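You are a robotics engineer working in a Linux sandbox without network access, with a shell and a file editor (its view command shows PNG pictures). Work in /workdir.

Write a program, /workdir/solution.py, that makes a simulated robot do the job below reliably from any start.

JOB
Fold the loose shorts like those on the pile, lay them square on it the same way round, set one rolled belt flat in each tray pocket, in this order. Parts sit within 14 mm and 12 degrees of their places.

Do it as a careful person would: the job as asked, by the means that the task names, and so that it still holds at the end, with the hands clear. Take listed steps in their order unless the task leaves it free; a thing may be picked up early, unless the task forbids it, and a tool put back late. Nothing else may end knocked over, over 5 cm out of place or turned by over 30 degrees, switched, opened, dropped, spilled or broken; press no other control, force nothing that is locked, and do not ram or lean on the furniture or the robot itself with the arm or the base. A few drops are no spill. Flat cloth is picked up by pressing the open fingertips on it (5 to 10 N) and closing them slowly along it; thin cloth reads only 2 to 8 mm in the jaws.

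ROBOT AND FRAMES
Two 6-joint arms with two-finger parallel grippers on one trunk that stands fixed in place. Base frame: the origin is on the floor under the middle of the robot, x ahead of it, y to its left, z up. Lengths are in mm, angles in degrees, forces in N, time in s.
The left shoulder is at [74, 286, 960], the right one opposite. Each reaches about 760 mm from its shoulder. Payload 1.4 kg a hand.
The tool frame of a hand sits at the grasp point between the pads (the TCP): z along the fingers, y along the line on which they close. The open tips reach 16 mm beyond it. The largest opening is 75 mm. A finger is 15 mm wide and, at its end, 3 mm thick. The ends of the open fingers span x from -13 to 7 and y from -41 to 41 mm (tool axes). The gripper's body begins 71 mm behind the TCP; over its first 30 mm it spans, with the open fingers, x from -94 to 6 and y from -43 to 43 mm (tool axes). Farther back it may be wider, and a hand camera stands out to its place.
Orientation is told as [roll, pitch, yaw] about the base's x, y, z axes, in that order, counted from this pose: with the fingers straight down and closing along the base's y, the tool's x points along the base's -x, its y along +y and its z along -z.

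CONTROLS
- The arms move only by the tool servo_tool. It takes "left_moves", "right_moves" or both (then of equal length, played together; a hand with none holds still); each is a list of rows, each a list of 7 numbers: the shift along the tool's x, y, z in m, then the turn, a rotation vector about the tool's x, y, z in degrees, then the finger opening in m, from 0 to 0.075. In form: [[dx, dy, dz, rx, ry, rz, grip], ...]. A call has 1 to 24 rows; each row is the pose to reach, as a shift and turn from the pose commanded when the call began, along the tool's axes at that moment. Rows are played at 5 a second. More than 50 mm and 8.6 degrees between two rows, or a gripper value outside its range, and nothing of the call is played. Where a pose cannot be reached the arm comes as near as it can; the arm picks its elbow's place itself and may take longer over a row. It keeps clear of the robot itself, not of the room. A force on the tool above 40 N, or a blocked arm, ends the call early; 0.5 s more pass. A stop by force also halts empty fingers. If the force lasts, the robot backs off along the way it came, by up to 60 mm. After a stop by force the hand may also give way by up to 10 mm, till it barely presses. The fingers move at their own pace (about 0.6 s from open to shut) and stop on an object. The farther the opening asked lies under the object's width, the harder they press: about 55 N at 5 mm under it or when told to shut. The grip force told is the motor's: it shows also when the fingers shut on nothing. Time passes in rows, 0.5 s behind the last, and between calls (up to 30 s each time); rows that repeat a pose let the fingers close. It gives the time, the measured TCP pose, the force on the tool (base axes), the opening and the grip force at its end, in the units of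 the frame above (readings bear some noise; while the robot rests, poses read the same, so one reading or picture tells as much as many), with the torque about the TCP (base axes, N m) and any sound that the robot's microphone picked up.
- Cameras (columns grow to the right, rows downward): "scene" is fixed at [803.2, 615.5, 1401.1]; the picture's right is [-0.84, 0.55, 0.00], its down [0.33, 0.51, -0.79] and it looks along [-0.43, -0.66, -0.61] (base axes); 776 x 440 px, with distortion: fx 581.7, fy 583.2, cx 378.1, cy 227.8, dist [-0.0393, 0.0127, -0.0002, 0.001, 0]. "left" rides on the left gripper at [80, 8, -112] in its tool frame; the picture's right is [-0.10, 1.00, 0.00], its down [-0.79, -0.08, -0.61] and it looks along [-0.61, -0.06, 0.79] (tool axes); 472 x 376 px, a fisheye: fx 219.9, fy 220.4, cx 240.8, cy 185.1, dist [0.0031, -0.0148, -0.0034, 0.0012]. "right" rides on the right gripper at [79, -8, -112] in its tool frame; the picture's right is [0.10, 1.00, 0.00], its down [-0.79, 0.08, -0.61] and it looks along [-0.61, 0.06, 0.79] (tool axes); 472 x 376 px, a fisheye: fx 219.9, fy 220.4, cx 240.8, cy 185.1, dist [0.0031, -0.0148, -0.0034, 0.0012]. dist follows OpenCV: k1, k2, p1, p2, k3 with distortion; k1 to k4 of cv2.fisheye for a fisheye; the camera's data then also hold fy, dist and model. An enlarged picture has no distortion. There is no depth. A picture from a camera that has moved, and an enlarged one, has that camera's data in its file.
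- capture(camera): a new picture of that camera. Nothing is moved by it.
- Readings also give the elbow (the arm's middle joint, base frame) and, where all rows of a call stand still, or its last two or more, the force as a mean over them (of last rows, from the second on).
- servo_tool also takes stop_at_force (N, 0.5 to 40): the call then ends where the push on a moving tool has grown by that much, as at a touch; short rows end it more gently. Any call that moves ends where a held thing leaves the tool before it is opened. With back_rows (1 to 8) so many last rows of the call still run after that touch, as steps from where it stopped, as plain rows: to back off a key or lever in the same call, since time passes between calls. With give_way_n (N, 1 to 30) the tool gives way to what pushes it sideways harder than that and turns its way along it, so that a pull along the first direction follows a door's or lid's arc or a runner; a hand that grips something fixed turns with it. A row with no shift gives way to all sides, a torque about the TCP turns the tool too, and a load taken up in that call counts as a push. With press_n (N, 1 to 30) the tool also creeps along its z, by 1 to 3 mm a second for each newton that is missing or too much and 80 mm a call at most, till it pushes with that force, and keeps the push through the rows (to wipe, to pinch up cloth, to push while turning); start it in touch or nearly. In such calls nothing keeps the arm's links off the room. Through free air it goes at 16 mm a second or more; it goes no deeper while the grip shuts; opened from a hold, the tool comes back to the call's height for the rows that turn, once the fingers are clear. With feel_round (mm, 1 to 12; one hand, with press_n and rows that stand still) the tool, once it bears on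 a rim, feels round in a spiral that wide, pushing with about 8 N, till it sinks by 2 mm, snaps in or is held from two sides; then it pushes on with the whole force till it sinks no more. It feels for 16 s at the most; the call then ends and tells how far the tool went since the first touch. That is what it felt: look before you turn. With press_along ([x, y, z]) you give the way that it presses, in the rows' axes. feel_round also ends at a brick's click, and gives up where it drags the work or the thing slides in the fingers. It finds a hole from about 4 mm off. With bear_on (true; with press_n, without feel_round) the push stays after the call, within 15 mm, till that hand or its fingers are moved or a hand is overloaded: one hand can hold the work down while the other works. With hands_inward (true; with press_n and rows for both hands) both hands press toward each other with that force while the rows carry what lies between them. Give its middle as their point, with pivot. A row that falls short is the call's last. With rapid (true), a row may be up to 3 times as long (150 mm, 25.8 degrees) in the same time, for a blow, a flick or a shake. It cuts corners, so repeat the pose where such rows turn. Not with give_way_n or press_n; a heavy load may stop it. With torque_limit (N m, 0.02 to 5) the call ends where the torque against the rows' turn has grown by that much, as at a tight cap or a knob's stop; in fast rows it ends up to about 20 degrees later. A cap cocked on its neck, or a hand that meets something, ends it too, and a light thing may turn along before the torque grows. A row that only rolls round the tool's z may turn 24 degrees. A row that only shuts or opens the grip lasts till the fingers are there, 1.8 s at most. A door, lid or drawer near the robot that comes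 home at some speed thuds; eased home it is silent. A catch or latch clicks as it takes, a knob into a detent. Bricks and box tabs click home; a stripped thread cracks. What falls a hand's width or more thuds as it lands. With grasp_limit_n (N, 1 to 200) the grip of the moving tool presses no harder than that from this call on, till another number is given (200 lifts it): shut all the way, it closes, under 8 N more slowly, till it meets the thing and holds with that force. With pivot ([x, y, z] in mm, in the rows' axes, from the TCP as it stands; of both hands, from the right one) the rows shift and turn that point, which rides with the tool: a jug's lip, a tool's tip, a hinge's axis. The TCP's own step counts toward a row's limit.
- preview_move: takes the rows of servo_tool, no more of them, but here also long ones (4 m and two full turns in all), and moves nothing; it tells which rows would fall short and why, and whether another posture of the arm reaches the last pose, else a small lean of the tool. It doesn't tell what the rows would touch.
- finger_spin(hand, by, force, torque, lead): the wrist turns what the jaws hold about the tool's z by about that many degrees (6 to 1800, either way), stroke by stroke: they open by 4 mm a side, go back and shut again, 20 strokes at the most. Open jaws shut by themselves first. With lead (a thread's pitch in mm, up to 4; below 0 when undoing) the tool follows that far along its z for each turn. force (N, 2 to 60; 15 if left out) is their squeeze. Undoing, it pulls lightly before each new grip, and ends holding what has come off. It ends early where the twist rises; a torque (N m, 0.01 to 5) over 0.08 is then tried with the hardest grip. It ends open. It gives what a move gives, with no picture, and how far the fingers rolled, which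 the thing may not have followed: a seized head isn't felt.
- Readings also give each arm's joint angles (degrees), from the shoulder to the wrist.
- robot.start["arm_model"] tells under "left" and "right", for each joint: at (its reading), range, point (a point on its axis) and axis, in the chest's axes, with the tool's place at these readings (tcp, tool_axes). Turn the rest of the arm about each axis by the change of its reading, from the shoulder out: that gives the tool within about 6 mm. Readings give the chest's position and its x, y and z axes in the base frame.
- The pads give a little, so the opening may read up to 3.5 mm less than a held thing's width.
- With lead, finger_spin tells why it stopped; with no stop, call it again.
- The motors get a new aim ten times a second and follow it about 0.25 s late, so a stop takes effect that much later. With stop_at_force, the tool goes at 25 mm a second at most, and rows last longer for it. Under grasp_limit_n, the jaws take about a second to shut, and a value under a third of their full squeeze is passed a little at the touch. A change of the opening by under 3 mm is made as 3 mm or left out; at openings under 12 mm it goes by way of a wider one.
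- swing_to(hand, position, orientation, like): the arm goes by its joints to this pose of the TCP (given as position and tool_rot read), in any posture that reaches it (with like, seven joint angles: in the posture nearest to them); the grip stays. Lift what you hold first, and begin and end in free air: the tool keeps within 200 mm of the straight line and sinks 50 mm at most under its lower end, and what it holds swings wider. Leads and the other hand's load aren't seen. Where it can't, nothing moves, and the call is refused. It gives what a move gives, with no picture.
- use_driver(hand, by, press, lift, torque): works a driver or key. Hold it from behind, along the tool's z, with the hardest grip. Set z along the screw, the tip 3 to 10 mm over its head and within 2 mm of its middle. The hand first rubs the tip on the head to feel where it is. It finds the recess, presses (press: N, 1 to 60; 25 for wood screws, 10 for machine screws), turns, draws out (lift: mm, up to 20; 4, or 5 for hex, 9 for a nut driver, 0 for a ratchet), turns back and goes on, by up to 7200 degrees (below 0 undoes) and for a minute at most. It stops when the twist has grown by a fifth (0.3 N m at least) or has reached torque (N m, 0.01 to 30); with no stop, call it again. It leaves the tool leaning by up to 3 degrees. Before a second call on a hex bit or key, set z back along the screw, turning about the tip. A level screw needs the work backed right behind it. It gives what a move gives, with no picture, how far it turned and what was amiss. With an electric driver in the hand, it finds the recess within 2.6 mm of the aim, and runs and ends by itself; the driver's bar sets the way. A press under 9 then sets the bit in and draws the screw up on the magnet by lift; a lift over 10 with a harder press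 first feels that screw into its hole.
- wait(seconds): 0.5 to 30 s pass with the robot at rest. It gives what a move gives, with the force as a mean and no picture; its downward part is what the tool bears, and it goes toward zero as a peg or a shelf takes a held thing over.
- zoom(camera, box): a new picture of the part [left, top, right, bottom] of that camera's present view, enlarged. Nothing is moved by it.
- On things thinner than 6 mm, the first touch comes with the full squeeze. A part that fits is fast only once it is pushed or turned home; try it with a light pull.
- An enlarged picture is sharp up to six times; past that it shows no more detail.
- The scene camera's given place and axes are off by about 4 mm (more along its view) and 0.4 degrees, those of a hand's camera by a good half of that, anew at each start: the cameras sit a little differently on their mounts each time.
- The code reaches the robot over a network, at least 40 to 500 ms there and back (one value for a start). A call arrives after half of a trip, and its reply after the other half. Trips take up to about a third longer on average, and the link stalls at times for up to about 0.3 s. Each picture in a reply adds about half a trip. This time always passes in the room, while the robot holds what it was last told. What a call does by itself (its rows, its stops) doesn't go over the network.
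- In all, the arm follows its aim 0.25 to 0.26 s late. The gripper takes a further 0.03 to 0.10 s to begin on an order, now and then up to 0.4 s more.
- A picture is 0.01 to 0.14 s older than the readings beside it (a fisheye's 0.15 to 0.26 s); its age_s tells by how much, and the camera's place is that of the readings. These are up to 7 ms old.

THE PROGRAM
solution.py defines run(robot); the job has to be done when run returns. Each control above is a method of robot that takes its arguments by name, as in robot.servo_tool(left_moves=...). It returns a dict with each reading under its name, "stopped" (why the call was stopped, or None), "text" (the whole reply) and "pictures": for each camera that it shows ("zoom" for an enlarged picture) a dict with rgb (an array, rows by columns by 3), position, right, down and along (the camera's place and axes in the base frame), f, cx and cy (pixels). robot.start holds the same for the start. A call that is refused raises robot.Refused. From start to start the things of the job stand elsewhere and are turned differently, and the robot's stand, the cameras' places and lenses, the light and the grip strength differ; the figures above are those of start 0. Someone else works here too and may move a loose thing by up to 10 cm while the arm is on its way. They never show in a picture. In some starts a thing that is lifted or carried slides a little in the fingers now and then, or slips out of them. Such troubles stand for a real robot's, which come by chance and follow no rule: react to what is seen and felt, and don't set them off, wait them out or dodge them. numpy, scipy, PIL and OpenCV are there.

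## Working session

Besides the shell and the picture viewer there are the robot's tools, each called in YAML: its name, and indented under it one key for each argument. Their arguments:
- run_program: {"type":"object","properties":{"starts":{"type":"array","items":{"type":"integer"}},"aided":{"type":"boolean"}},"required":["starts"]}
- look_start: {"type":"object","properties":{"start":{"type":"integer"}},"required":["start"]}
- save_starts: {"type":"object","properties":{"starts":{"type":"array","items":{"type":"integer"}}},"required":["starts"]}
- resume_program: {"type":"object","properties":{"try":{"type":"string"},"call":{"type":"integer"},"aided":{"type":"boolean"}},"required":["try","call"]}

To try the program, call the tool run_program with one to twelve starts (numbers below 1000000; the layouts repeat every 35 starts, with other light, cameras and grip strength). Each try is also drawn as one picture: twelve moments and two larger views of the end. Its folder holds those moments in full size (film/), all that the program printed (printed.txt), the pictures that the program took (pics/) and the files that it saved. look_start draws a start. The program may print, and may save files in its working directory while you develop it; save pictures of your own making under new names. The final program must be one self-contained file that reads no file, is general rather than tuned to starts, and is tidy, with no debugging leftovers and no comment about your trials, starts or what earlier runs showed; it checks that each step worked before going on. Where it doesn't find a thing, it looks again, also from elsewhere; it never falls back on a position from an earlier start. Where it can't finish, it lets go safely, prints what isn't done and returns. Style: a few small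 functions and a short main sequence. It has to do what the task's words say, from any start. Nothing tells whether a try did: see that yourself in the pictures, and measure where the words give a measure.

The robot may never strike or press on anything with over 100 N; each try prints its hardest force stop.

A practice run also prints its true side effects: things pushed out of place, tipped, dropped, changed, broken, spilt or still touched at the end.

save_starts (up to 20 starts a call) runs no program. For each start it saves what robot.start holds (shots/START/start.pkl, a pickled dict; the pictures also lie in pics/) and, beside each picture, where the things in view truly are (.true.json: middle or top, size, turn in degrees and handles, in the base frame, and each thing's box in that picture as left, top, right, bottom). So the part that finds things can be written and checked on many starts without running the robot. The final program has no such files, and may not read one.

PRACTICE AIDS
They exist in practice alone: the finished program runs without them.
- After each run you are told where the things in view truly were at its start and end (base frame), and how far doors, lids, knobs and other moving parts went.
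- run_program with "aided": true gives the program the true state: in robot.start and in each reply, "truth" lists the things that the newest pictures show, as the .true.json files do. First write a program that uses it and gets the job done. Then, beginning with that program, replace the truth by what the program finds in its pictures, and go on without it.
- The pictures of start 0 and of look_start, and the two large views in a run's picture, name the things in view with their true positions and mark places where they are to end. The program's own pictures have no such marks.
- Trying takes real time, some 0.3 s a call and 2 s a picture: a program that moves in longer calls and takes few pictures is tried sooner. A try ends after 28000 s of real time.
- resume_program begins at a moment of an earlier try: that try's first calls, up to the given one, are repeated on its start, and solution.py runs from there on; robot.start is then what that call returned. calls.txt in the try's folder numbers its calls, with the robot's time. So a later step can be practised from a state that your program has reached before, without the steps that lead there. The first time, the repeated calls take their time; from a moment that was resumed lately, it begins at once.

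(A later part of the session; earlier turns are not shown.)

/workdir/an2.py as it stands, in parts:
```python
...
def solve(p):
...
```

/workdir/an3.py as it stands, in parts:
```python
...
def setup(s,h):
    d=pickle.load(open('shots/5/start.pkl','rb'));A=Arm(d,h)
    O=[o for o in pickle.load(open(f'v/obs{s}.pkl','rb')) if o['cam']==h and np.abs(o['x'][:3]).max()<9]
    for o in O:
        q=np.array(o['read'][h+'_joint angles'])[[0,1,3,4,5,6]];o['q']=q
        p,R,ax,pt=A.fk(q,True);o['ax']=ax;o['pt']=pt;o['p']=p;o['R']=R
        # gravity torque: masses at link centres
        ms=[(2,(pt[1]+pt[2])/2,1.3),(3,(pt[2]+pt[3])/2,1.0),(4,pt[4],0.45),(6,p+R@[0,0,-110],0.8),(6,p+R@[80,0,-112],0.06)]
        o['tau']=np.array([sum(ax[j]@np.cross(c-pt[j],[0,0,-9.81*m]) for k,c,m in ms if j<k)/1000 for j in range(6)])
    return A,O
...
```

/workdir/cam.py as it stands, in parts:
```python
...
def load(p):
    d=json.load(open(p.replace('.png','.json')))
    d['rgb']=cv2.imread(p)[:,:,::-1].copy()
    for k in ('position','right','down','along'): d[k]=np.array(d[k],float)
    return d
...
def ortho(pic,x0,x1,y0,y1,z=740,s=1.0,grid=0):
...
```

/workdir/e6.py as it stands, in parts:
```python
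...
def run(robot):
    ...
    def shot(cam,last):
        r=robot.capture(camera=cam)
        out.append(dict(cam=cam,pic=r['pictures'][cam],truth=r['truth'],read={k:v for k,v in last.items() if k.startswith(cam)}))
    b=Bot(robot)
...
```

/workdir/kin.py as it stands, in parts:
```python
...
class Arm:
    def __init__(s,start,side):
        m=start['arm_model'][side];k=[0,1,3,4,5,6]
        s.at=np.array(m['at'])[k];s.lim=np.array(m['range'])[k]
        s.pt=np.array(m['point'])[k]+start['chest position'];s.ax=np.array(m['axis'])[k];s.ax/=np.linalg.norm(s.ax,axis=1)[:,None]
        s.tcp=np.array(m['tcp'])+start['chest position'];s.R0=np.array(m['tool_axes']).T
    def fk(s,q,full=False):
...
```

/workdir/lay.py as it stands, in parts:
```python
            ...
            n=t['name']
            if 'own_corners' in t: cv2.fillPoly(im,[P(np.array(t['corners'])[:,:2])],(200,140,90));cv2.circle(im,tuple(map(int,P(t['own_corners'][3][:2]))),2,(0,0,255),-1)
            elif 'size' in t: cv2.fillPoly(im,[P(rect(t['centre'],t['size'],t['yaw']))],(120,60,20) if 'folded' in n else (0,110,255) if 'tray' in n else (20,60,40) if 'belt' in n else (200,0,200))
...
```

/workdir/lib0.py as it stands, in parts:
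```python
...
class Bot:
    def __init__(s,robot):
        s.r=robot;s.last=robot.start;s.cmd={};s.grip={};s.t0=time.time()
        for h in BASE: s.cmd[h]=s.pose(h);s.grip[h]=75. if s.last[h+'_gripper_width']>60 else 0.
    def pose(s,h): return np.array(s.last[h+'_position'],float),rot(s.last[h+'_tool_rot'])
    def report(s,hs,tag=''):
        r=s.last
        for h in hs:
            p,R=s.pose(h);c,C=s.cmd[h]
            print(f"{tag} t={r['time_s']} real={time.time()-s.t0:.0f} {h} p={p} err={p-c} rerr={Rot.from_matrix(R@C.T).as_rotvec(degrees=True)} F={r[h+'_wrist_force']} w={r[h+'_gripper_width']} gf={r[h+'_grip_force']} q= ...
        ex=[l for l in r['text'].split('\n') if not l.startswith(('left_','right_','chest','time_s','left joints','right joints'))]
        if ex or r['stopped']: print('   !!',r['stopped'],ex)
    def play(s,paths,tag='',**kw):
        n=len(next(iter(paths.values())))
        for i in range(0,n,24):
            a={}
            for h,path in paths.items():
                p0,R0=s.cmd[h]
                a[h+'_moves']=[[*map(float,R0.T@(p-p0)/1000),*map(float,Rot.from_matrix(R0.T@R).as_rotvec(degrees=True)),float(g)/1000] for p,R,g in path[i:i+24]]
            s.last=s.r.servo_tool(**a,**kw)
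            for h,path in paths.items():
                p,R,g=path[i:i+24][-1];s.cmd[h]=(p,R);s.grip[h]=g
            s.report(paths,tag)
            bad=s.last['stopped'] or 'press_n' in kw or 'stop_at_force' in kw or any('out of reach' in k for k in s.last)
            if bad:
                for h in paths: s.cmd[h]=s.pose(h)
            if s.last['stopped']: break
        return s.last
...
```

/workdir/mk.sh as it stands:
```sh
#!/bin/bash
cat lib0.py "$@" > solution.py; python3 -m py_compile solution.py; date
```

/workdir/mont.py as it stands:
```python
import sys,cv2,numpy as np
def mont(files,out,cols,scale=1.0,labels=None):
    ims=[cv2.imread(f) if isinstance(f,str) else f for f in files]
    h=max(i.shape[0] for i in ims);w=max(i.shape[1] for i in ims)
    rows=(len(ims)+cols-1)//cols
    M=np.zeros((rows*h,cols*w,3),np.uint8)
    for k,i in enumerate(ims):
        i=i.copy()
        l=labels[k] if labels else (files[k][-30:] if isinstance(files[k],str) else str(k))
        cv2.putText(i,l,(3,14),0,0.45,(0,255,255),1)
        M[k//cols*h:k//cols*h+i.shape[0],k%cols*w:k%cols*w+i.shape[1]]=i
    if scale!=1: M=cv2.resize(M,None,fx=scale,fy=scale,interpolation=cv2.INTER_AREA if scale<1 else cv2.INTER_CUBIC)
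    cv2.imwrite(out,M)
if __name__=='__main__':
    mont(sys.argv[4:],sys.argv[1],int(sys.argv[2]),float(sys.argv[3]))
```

```bash
cd /workdir && cat > lib1.py <<'P'
import time,pickle
import numpy as np, cv2
from scipy.spatial.transform import Rotation as Rot
np.set_printoptions(precision=1,suppress=True,linewidth=200)
DOWN=np.diag([-1.,1,-1])
BASE={'left':np.array([60.,300]),'right':np.array([60.,-300])}
STIFF=np.radians([80,80,80,10,10,10])
CAL={'right':np.array([-0.34,-2.13,2.01,-2.05,-1.47,-1.78, 0,.09,0,.15,0,.3, 0,-.14,-.04,-.7,1.1,-2.]),'left':np.array([-0.59,1.97,-2.32,2.52,-0.44,0.57, 0,0,.09,.01,.54,.85, -.15,-.39,-.03,1.4,1.1,-6.1])}
def rot(rpy): return Rot.from_euler('xyz',rpy,degrees=True).as_matrix()@DOWN
def rpy(R): return Rot.from_matrix(R@DOWN).as_euler('xyz',degrees=True)
def Rz(a): return Rot.from_euler('z',a,degrees=True).as_matrix()
def Ry(a): return Rot.from_euler('y',a,degrees=True).as_matrix()
def Rx(a): return Rot.from_euler('x',a,degrees=True).as_matrix()
def ori(az,tilt,roll=0): return Rz(az)@Ry(-tilt)@DOWN@Rz(roll)
def azim(side,p): d=np.array(p[:2])-BASE[side];return np.degrees(np.arctan2(d[1],d[0]))
def dirv(a): return np.array([np.cos(np.radians(a)),np.sin(np.radians(a)),0])
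UP=np.array([0,0,1.])
class Arm:
    def __init__(s,start,side):
        m=start['arm_model'][side];s.k=k=[0,1,3,4,5,6];s.side=side
        s.at=np.array(m['at'])[k];s.lim=np.array(m['range'])[k]
        s.pt=np.array(m['point'])[k]+start['chest position'];s.ax=np.array(m['axis'])[k];s.ax/=np.linalg.norm(s.ax,axis=1)[:,None]
        s.tcp=np.array(m['tcp'])+start['chest position'];s.R0=Rot.from_matrix(np.array(m['tool_axes']).T).as_matrix();s.cal=CAL[side]
    def fk(s,q):
        R=np.eye(3);t=np.zeros(3);A=[];P=[]
        Rs=Rot.from_rotvec(s.ax*np.radians(q-s.at)[:,None]).as_matrix()
        for i in range(6):
            A.append(R@s.ax[i]);P.append(R@s.pt[i]+t)
            t=t+R@(s.pt[i]-Rs[i]@s.pt[i]);R=R@Rs[i]
        return R@s.tcp+t,R@s.R0,np.array(A),np.array(P)
    def ik(s,p,R,q,it=40,margin=1):
        for _ in range(it):
            pp,RR,A,P=s.fk(q)
            e=np.r_[p-pp,200*Rot.from_matrix(R@RR.T).as_rotvec()]
            if np.abs(e).max()<0.3:break
            J=np.r_[np.cross(A,pp-P).T,200*A.T]
            dq=np.degrees(J.T@np.linalg.solve(J@J.T+100*np.eye(6),e))
            q=np.clip(q+dq/max(1,np.abs(dq).max()/25),s.lim[:,0]+margin,s.lim[:,1]-margin)
        return q,np.linalg.norm(e)
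    def dq(s,q):
        p,R,ax,pt=s.fk(q)
        ms=[(2,(pt[1]+pt[2])/2,1.3),(3,(pt[2]+pt[3])/2,1.0),(4,pt[4],0.45),(6,p+R@[0,0,-110],0.8),(6,p+R@[80,0,-112],0.06)]
        tau=sum((np.arange(6)<k)*(ax*np.cross(c-pt,[0,0,-9.81e-3*m])).sum(1) for k,c,m in ms)
        return s.cal[:6]+s.cal[6:12]*tau
    def shifted(s,q,dq,p,R):
        a,A=s.fk(q)[:2];b,B=s.fk(q+dq)[:2];E=B@A.T
        return b+E@(p-a),E@R
    def command(s,p,R,q,F=None):
        q,e=s.ik(p,R,q,margin=-3);d=-s.dq(q)
        if F is not None:
            pp,_,ax,pt=s.fk(q);d=d+np.cross(ax,pp+16*R[:,2]-pt)@F/1000/STIFF
        bad=e>2 or (q+d<s.lim[:,0]).any() or (q+d>s.lim[:,1]).any()
        return (*s.shifted(q,d,p,R),q,bad)
def axes(pic): return np.array([pic['right'],pic['down'],pic['along']],float)
class Bot:
    def __init__(s,robot,start=None):
        s.r=robot;s.last=robot.start;s.cmd={};s.goal={};s.grip={};s.t0=time.time();s.log=[];s.verbose=1
        s.arm={h:Arm(robot.start if 'arm_model' in robot.start else MODEL,h) for h in BASE};s.trim={h:np.zeros(3) for h in BASE}
        for h in BASE: s.sync(h);s.grip[h]=s.last[h+'_gripper_width']*(s.last[h+'_gripper_width']>12)
    def sync(s,h): s.cmd[h]=s.read(h);s.goal[h]=s.pose(h)
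    def read(s,h): return np.array(s.last[h+'_position'],float),rot(s.last[h+'_tool_rot'])
    def q(s,h): return np.array(s.last[h+'_joint angles'])[s.arm[h].k]
    def pose(s,h): a=s.arm[h];q=s.q(h);return a.shifted(q,a.dq(q),*s.read(h))
    def report(s,hs,tag=''):
        r=s.last
        for h in hs:
            p,R=s.pose(h);c,C=s.goal[h]
            if tag: print(f"{tag} t={r['time_s']} {h[0]} p={p} e={p-c} re={Rot.from_matrix(R@C.T).as_rotvec(degrees=True)} F={r[h+'_wrist_force']} w={r[h+'_gripper_width']} q={s.q(h).astype(int)}")
        ex=[l[:150] for l in r['text'].split('\n') if not l.startswith(('left_','right_','chest','time_s','left joints','right joints','truth'))]
        if ex or r['stopped']: print('   !!',r['stopped'],ex)
    def play(s,paths,tag='',**kw):
        n=len(next(iter(paths.values())))
        for i in range(0,n,24):
            a={};end={}
            for h,path in paths.items():
                p0,R0=s.cmd[h];q=s.q(h);rows=[];pl,Rl=p0,R0
                lim=3 if kw.get('rapid') else 1
                for p,R,g,F in path[i:i+24]:
                    c,C,q,bad=s.arm[h].command(p+s.trim[h],R,q,F)
                    if bad: print('   unreachable?',tag,h,p,q)
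                    d=np.linalg.norm(c-pl);w=Rot.from_matrix(Rl.T@C).as_rotvec(degrees=True)
                    k=min(1,lim*49.5/max(d,1e-6),lim*8.5/max(np.linalg.norm(w),1e-6))
                    pl,Rl=pl+(c-pl)*k,Rl@Rot.from_rotvec(w*k,degrees=True).as_matrix()
                    rows.append([*map(float,R0.T@(pl-p0)/1000),*map(float,Rot.from_matrix(R0.T@Rl).as_rotvec(degrees=True)),float(g)/1000])
                a[h+'_moves']=rows;end[h]=(pl,Rl,p,R,g)
            s.last=s.r.servo_tool(**a,**kw)
            for h,(c,C,p,R,g) in end.items(): s.cmd[h]=(c,C);s.goal[h]=(p,R);s.grip[h]=g
            s.report(paths,tag if i+24>=n else '')
            if s.last['stopped'] or any('out of reach' in k for k in s.last):
                for h in paths: s.sync(h)
                break
        return s.last
    def go(s,tag='',step=44,turn=7.8,n=1,hold=0,push=None,**kw):
        T={h:kw.pop(h) for h in BASE if h in kw}
        T={h:(v if isinstance(v,list) else [v]) for h,v in T.items()}
        paths={h:[] for h in T};cur={h:(*s.goal[h],s.grip[h]) for h in T};F=None if push is None else -push*UP
        for k in range(len(next(iter(T.values())))):
            m=n;seg={}
            for h in T:
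                t=T[h][k];p0,R0,g0=cur[h]
                p=p0 if t[0] is None else np.array(t[0],float);R=R0 if t[1] is None else t[1];g=t[2] if len(t)>2 else g0
                w=Rot.from_matrix(R0.T@R).as_rotvec();seg[h]=(p0,R0,g0,p,w,g);cur[h]=(p,R,g)
                m=max(m,int(np.ceil(np.linalg.norm(p-p0)/step)),int(np.ceil(np.degrees(np.linalg.norm(w))/turn)))
            for h,(p0,R0,g0,p,w,g) in seg.items():
                paths[h]+=[(p0+(p-p0)*u,R0@Rot.from_rotvec(w*u).as_matrix(),g0+(g-g0)*u,F) for u in np.arange(1,m+1)/m]
        for h in paths: paths[h]+=[paths[h][-1]]*hold
        return s.play(paths,tag,**kw)
    def settle(s,*hs,tol=2.5,tag=''):
        for _ in range(3):
            e={h:s.goal[h][0]-s.pose(h)[0] for h in hs}
            if max(np.linalg.norm(v) for v in e.values())<tol: break
            for h in hs: s.trim[h]=np.clip(s.trim[h]+0.8*e[h],-25,25)
            s.go(**{h:(None,None) for h in hs},n=2)
        s.report(hs,tag)
    def snap(s,cam='scene',box=None):
        r=s.r.zoom(camera=cam,box=box) if box else s.r.capture(camera=cam)
        T=[t for t in r.get('truth',[]) if 'own_corners' in t]
        if T:
            t=T[0];s.T=np.array(t['own_corners'])
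            m=str(s.T.astype(int).tolist())+f" neck {t.get('neck')} open {t['lies_open']} top {t['top_z']}"
            if m!=getattr(s,'m',''): print('   T',m);s.m=m
        pic=dict(r['pictures']['zoom' if box else cam])
        if cam!='scene':
            a=s.arm[cam];q=s.q(cam);R=s.pose(cam)[1]
            p,M=a.shifted(q,a.dq(q),np.array(pic['position'],float),axes(pic).T)
            pic['position']=p+R@a.cal[15:];pic['right'],pic['down'],pic['along']=(Rot.from_rotvec(R@a.cal[12:15],degrees=True).as_matrix()@M).T
        s.log.append(dict(pic=pic,cam=cam,truth=r.get('truth'),pose={h:s.pose(h) for h in BASE}));pickle.dump(s.log,open('log.pkl','wb'))
        return pic
    def look(s,P,size=200):
        "scene zoom around a point"
        pic=s.log[0]['pic'] if s.log and s.log[0]['cam']=='scene' and s.log[0]['pic']['rgb'].shape[0]==440 else SCENE
        c=axes(pic)@(np.array(P,float)-pic['position']);u=c[:2]/c[2]*pic['f']+[pic['cx'],pic['cy']];w=size/c[2]*pic['f']
        b=[max(0,u[0]-w*.7),max(0,u[1]-w*.45),min(776,u[0]+w*.7),min(440,u[1]+w*.45)]
        return s.snap('scene',[int(x) for x in b])
    def rows(s,tag='',**kw):
        T={h:kw.pop(h) for h in BASE if h in kw}
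        return s.play({h:[(np.array(t[0],float),t[1],t[2] if len(t)>2 else s.grip[h],None) for t in v] for h,v in T.items()},tag,**kw)
def tcp_for(tip,R): 
    "TCP that puts the lowest edge of the shut tips at this point"
    return np.array(tip,float)-16*R[:,2]+UP*abs(R[2,0])*3
def pinch_ori(h,p,close,tilt):
    "tool turned so that the jaws close level along the azimuth close, leaning outward as far as that allows"
    az=azim(h,p);a=(close-90-az+90)%180-90+az
    return ori(a,tilt,0)
def pinch(b,h,tip,R,opening=40,force=7,rows=8,watch=None):
    p=tcp_for(tip,R)
    b.go(**{h:(p+UP*25,R,opening)},step=30,hold=1);b.settle(h)
    b.go(**{h:(p,R)},n=2,hold=1);b.go(**{h:(None,None)},n=3,push=force,tag='press')
    if watch: watch()
    b.go(**{h:(None,None,0)},n=rows,hold=3,push=force,tag='pinch')
    if watch: watch()
    b.go(**{h:(p+UP*15,R)},n=4,tag='raise');b.trim[h][:]=0
P
python3 - <<'P' >> lib1.py
import pickle,numpy as np
d=pickle.load(open('shots/5/start.pkl','rb'))
print('MODEL=',{'arm_model':d['arm_model'],'chest position':d['chest position']})
p=d['pictures']['scene'];print('SCENE=',{k:np.asarray(p[k]).tolist() for k in('position','right','down','along','f','cx','cy')})
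P
sed -i 's/lib0.py/lib1.py/' mk.sh
cat > e7.py <<'P'
def run(robot):
    b=Bot(robot)
    A=np.array([583,44,741.])
    az=azim('left',A)
    b.go(left=([480,100,960],ori(az,25,0),0),right=([260,-330,1050],ori(30,25),0),hold=2,tag='out')
    b.snap('left');b.snap('left',[150,0,330,160])
    b.look(A,150)
P
./mk.sh e7.py
cat > vw.py <<'P'
import sys,glob,pickle,cv2,numpy as np
from cam import *
from mont import mont
def log(R=None):
    R=R or sorted(glob.glob('runs/*/'))[-1]
    return pickle.load(open(R+'/log.pkl','rb'))
def fit(i,H,W=None):
    s=min(H/i.shape[0],(W or H*1.45)/i.shape[1]);return cv2.resize(np.ascontiguousarray(i),None,fx=s,fy=s,interpolation=cv2.INTER_AREA)
P
```

```text
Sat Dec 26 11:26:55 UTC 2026
```

run_program:
  starts: [5]
  aided: true

```text
start 5: the program ran to its end; ended at 4 s after 4 calls; force stops 0; side effects: none; picture: runs/017_start5/film.png
truly, at the start (base frame, mm): blue work shorts middle [489.0, 44.0, 773.0], its own corners (two of the hem, then the upper outer ends) [[443.0, 60.0, 741.0], [441.0, -54.0, 741.0], [548.0, -76.0, 747.0], [583.0, 44.0, 742.0]], the middle of its top edge [511.0, -30.0, 741.0], 18% lying open; orange tray middle [680.0, -356.0, 751.0], turned -85.0 degrees; rolled belt middle [352.0, -369.0, 758.0], turned -151.0 degrees; rolled belt middle [323.0, -481.0, 758.0], turned -66.0 degrees; rolled belt middle [530.0, -169.0, 758.0], turned -95.0 degrees; rolled belt middle [359.0, -256.0, 758.0], turned -165.0 degrees; clip body middle [320.0, -560.0, 759.0], turned -86.0 degrees; clip body middle [405.0, -564.0, 759.0], turned -97.0 degrees; clip body middle [490.0, -568.0, 759.0], turned -81.0 degrees; lot tag middle [565.0, -560.0, 759.0], turned -82.0 degrees
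truly, at the end (base frame, mm): blue work shorts middle [489.0, 44.0, 773.0], its own corners (two of the hem, then the upper outer ends) [[443.0, 60.0, 741.0], [441.0, -54.0, 741.0], [548.0, -76.0, 747.0], [583.0, 44.0, 742.0]], the middle of its top edge [511.0, -30.0, 741.0], 18% lying open; orange tray middle [680.0, -356.0, 751.0], turned -85.0 degrees; rolled belt middle [352.0, -369.0, 758.0], turned -151.0 degrees; rolled belt middle [323.0, -481.0, 758.0], turned -66.0 degrees; rolled belt middle [530.0, -169.0, 758.0], turned -95.0 degrees; rolled belt middle [359.0, -256.0, 758.0], turned -165.0 degrees; clip body middle [320.0, -560.0, 759.0], turned -86.0 degrees; folded work shorts middle [532.0, 429.0, 764.0], turned -93.0 degrees; folded work shorts middle [523.0, 420.0, 748.0], turned -95.0 degrees; clip body middle [405.0, -564.0, 759.0], turned -97.0 degrees; clip body middle [490.0, -568.0, 759.0], turned -81.0 degrees
out t=2.3 l p=[480.2  99.  961.5] e=[ 0.2 -1.   1.5] re=[-0.  -0.5  0.2] F=[0.3, 0.5, 1.0] w=0.0 q=[26 27 74 50 90  0]
out t=2.3 r p=[ 260.7 -328.8 1047.3] e=[ 0.7  1.2 -2.7] re=[-0.3  0.6 -0.2] F=[0.0, 0.2, -0.9] w=0.0 q=[-13 -20 104  79  75 -39]
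   T [[443, 60, 741], [441, -54, 741], [548, -76, 747], [583, 44, 742]] neck [511.0, -30.0, 741.0] open 0.18 top 855.0
```

```bash
cd /workdir && python3 - <<'P'
from vw import *
L=log()
o=ortho(L[1]['pic'],480,660,-90,140,741,0.35,grid=20)
mont([fit(L[1]['pic']['rgb'][:,:,::-1],510),o,fit(L[2]['pic']['rgb'][:,:,::-1],510,660)],'v/a.png',3)
P
```

```text
(no output)
```

View /workdir/v/a.png

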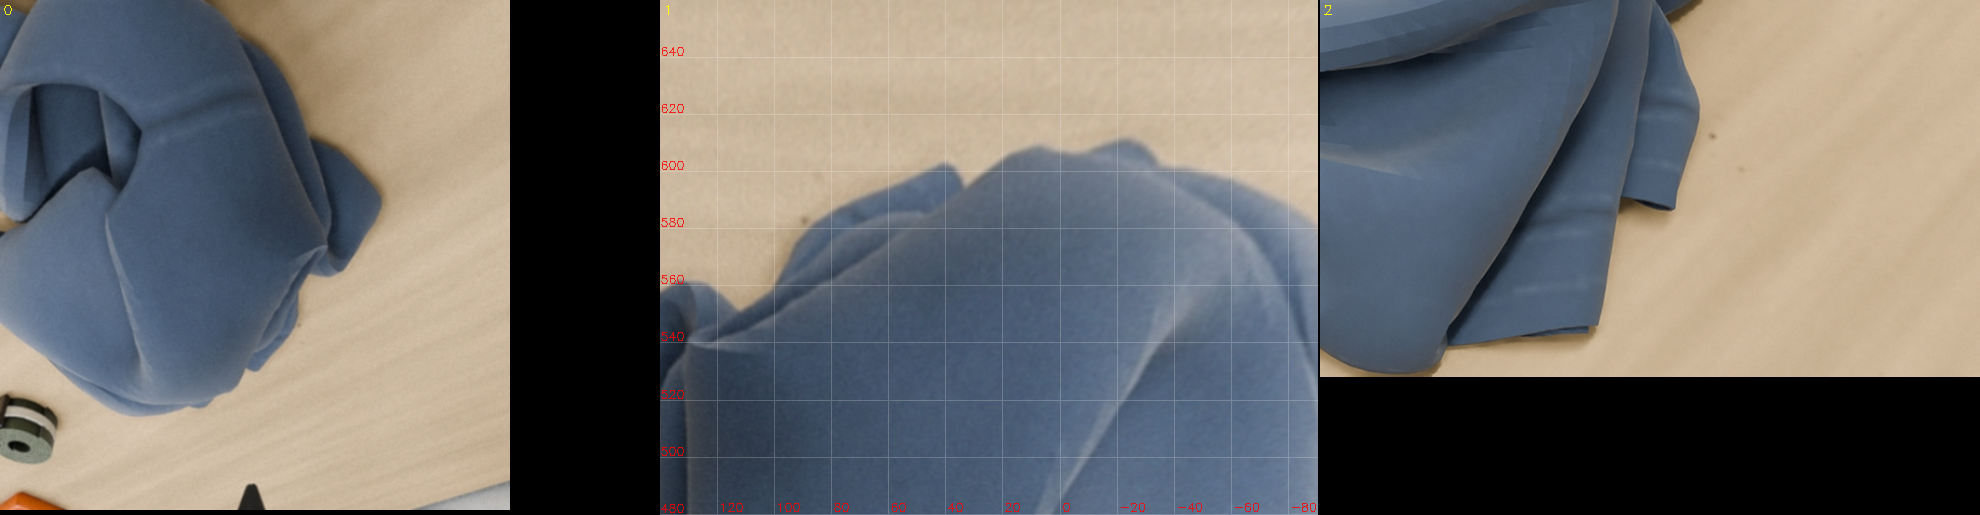

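```bash
cd /workdir && cat > e7.py <<'P'
def run(robot):
    b=Bot(robot)
    A=np.array([588,50,741.])
    R=ori(-15,32,0)
    b.go(left=[([480,100,960],ori(-25,25,0),40),(A+[-20,5,130],R)],right=[([260,-330,1050],ori(30,25),0),(None,None)],hold=1,tag='out')
    b.go(left=(A+[-8,3,70],R),hold=1);b.snap('left')
    pinch(b,'left',A,R,36,watch=lambda:(b.look(A,120),b.snap('left',[140,60,340,260])))
    b.go(left=(A+[0,0,110],ori(-15,40)),step=25,tag='lift');b.look(A+[0,0,70],150)
    b.go(left=[([520,90,1100],ori(-25,70)),([450,60,1440],ori(-32,108))],hold=5,tag='hang')
    b.look([470,30,1250],400);b.snap('left')
P
./mk.sh e7.py; cat > sh.sh <<'P'
#!/bin/bash
R=${R:-$(ls -d runs/*/ | tail -1)}
[ -z "$Q" ] && cut -c1-${W:-200} $R/printed.txt
python3 - "$R" "$@" <<'Q'
import sys
from vw import *
L=log(sys.argv[1]);cols=int(sys.argv[2]) if len(sys.argv)>2 else 4;H=int(sys.argv[3]) if len(sys.argv)>3 else 330
idx=list(range(len(L)))
if len(sys.argv)>4: idx=eval('idx['+sys.argv[4]+']')
mont([fit(L[i]['pic']['rgb'][:,:,::-1],H,min(H*1.5,1990//cols)) for i in idx],'v/a.png',cols,1,[f"{i} {L[i]['cam']}" for i in idx])
Q
P
```

```text
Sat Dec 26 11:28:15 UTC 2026
```

run_program:
  starts: [5]
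  aided: true

```text
start 5: the program ran to its end; ended at 26 s after 18 calls; force stops 1, the hardest at 40 N; side effects: work shorts is still touched; picture: runs/018_start5/film.png
truly, at the start (base frame, mm): blue work shorts middle [489.0, 44.0, 773.0], its own corners (two of the hem, then the upper outer ends) [[443.0, 60.0, 741.0], [441.0, -54.0, 741.0], [548.0, -76.0, 747.0], [583.0, 44.0, 742.0]], the middle of its top edge [511.0, -30.0, 741.0], 18% lying open; orange tray middle [680.0, -356.0, 751.0], turned -85.0 degrees; rolled belt middle [352.0, -369.0, 758.0], turned -151.0 degrees; rolled belt middle [323.0, -481.0, 758.0], turned -66.0 degrees; rolled belt middle [530.0, -169.0, 758.0], turned -95.0 degrees; rolled belt middle [359.0, -256.0, 758.0], turned -165.0 degrees; clip body middle [320.0, -560.0, 759.0], turned -86.0 degrees; clip body middle [405.0, -564.0, 759.0], turned -97.0 degrees; clip body middle [490.0, -568.0, 759.0], turned -81.0 degrees; lot tag middle [565.0, -560.0, 759.0], turned -82.0 degrees
truly, at the end (base frame, mm): blue work shorts middle [473.0, 51.0, 1081.0], its own corners (two of the hem, then the upper outer ends) [[547.0, 42.0, 955.0], [442.0, -18.0, 752.0], [452.0, -41.0, 1067.0], [477.0, 42.0, 1408.0]], the middle of its top edge [491.0, -13.0, 1217.0], 11% lying open; orange tray middle [680.0, -356.0, 751.0], turned -85.0 degrees; rolled belt middle [352.0, -369.0, 758.0], turned -151.0 degrees; rolled belt middle [323.0, -481.0, 758.0], turned -66.0 degrees; rolled belt middle [530.0, -169.0, 758.0], turned -95.0 degrees; rolled belt middle [359.0, -256.0, 758.0], turned -165.0 degrees; clip body middle [320.0, -560.0, 759.0], turned -86.0 degrees; clip body middle [405.0,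 -564.0, 759.0], turned -97.0 degrees; clip body middle [490.0, -568.0, 759.0], turned -81.0 degrees
out t=3.0 l p=[567.2  58.9 873.3] e=[-0.8  3.9  2.3] re=[-0.   0.5 -0.3] F=[-3.6, 3.1, -0.5] w=40.0 q=[26 48 61 36 96  9]
out t=3.0 r p=[ 260.6 -329.1 1047.6] e=[ 0.6  0.9 -2.4] re=[ 0.1  0.4 -0.1] F=[1.0, 0.8, -0.6] w=0.0 q=[-13 -20 104  79  74 -39]
   T [[443, 60, 741], [441, -54, 741], [548, -76, 747], [583, 44, 742]] neck [511.0, -30.0, 741.0] open 0.18 top 855.0
press t=10.1 l p=[578.5  53.  751.9] e=[-1.3  0.8 -4.2] re=[ 0.1  0.3 -0.1] F=[0.5, -0.4, -0.4] w=35.9 q=[27 61 66 19 96  9]
   !! stopped in row 2 (left hand): the force on the tool passed its limit at 40 N (the readings are from after the stop); the commanded pose is now the measured one ['stops so far: 1, the hardest at 40 N', 'stopped in row 2 (left hand): the force on the tool passed its limit at 40 N (the readings are from after the stop); the commanded pose is now the mea']
   T [[443, 60, 741], [443, -58, 741], [551, -75, 746], [582, 44, 741]] neck [511.0, -30.0, 741.0] open 0.18 top 842.0
pinch t=15.5 l p=[574.5  51.5 748.3] e=[-3.9 -1.4 -3.6] re=[-0.1  0.1 -0.1] F=[-0.6, -0.2, 7.6] w=2.6 q=[27 60 67 18 96  9]
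   !! None ['stops so far: 1, the hardest at 40 N']
   T [[443, 60, 741], [444, -59, 741], [552, -75, 747], [585, 53, 741]] neck [511.0, -30.0, 741.0] open 0.17 top 841.0
raise t=18.2 l p=[575.2  54.6 761.1] e=[ -4.6   2.4 -10.1] re=[ 0.4  1.1 -0.1] F=[9.1, -5.6, -2.7] w=2.6 q=[27 59 65 21 96  9]
   !! None ['stops so far: 1, the hardest at 40 N']
lift t=19.9 l p=[583.2  52.5 841.5] e=[-4.8  2.5 -9.5] re=[ 0.8  2.1 -0. ] F=[0.1, -1.1, -0.5] w=2.6 q=[27 49 70 21 97  8]
   !! None ['stops so far: 1, the hardest at 40 N']
   T [[444, 61, 741], [444, -59, 741], [550, -74, 746], [592, 53, 830]] neck [516.0, -28.0, 742.0] open 0.18 top 851.0
hang t=25.1 l p=[ 462.7   53.5 1411.1] e=[ 12.7  -6.5 -28.9] re=[2.4 4.7 0.3] F=[-1.0, 1.3, -4.1] w=2.6 q=[31  4 54 16 90  0]
   !! None ['stops so far: 1, the hardest at 40 N']
   T [[538, 45, 953], [402, -7, 752], [452, -47, 1068], [477, 42, 1407]] neck [495.0, -13.0, 1217.0] open 0.12 top 1422.0
   T [[554, 47, 956], [445, -23, 752], [471, -51, 1068], [477, 42, 1408]] neck [504.0, -13.0, 1218.0] open 0.12 top 1422.0
```

```bash
cd /workdir && Q=1 ./sh.sh 4 340
```

```text
(no output)
```

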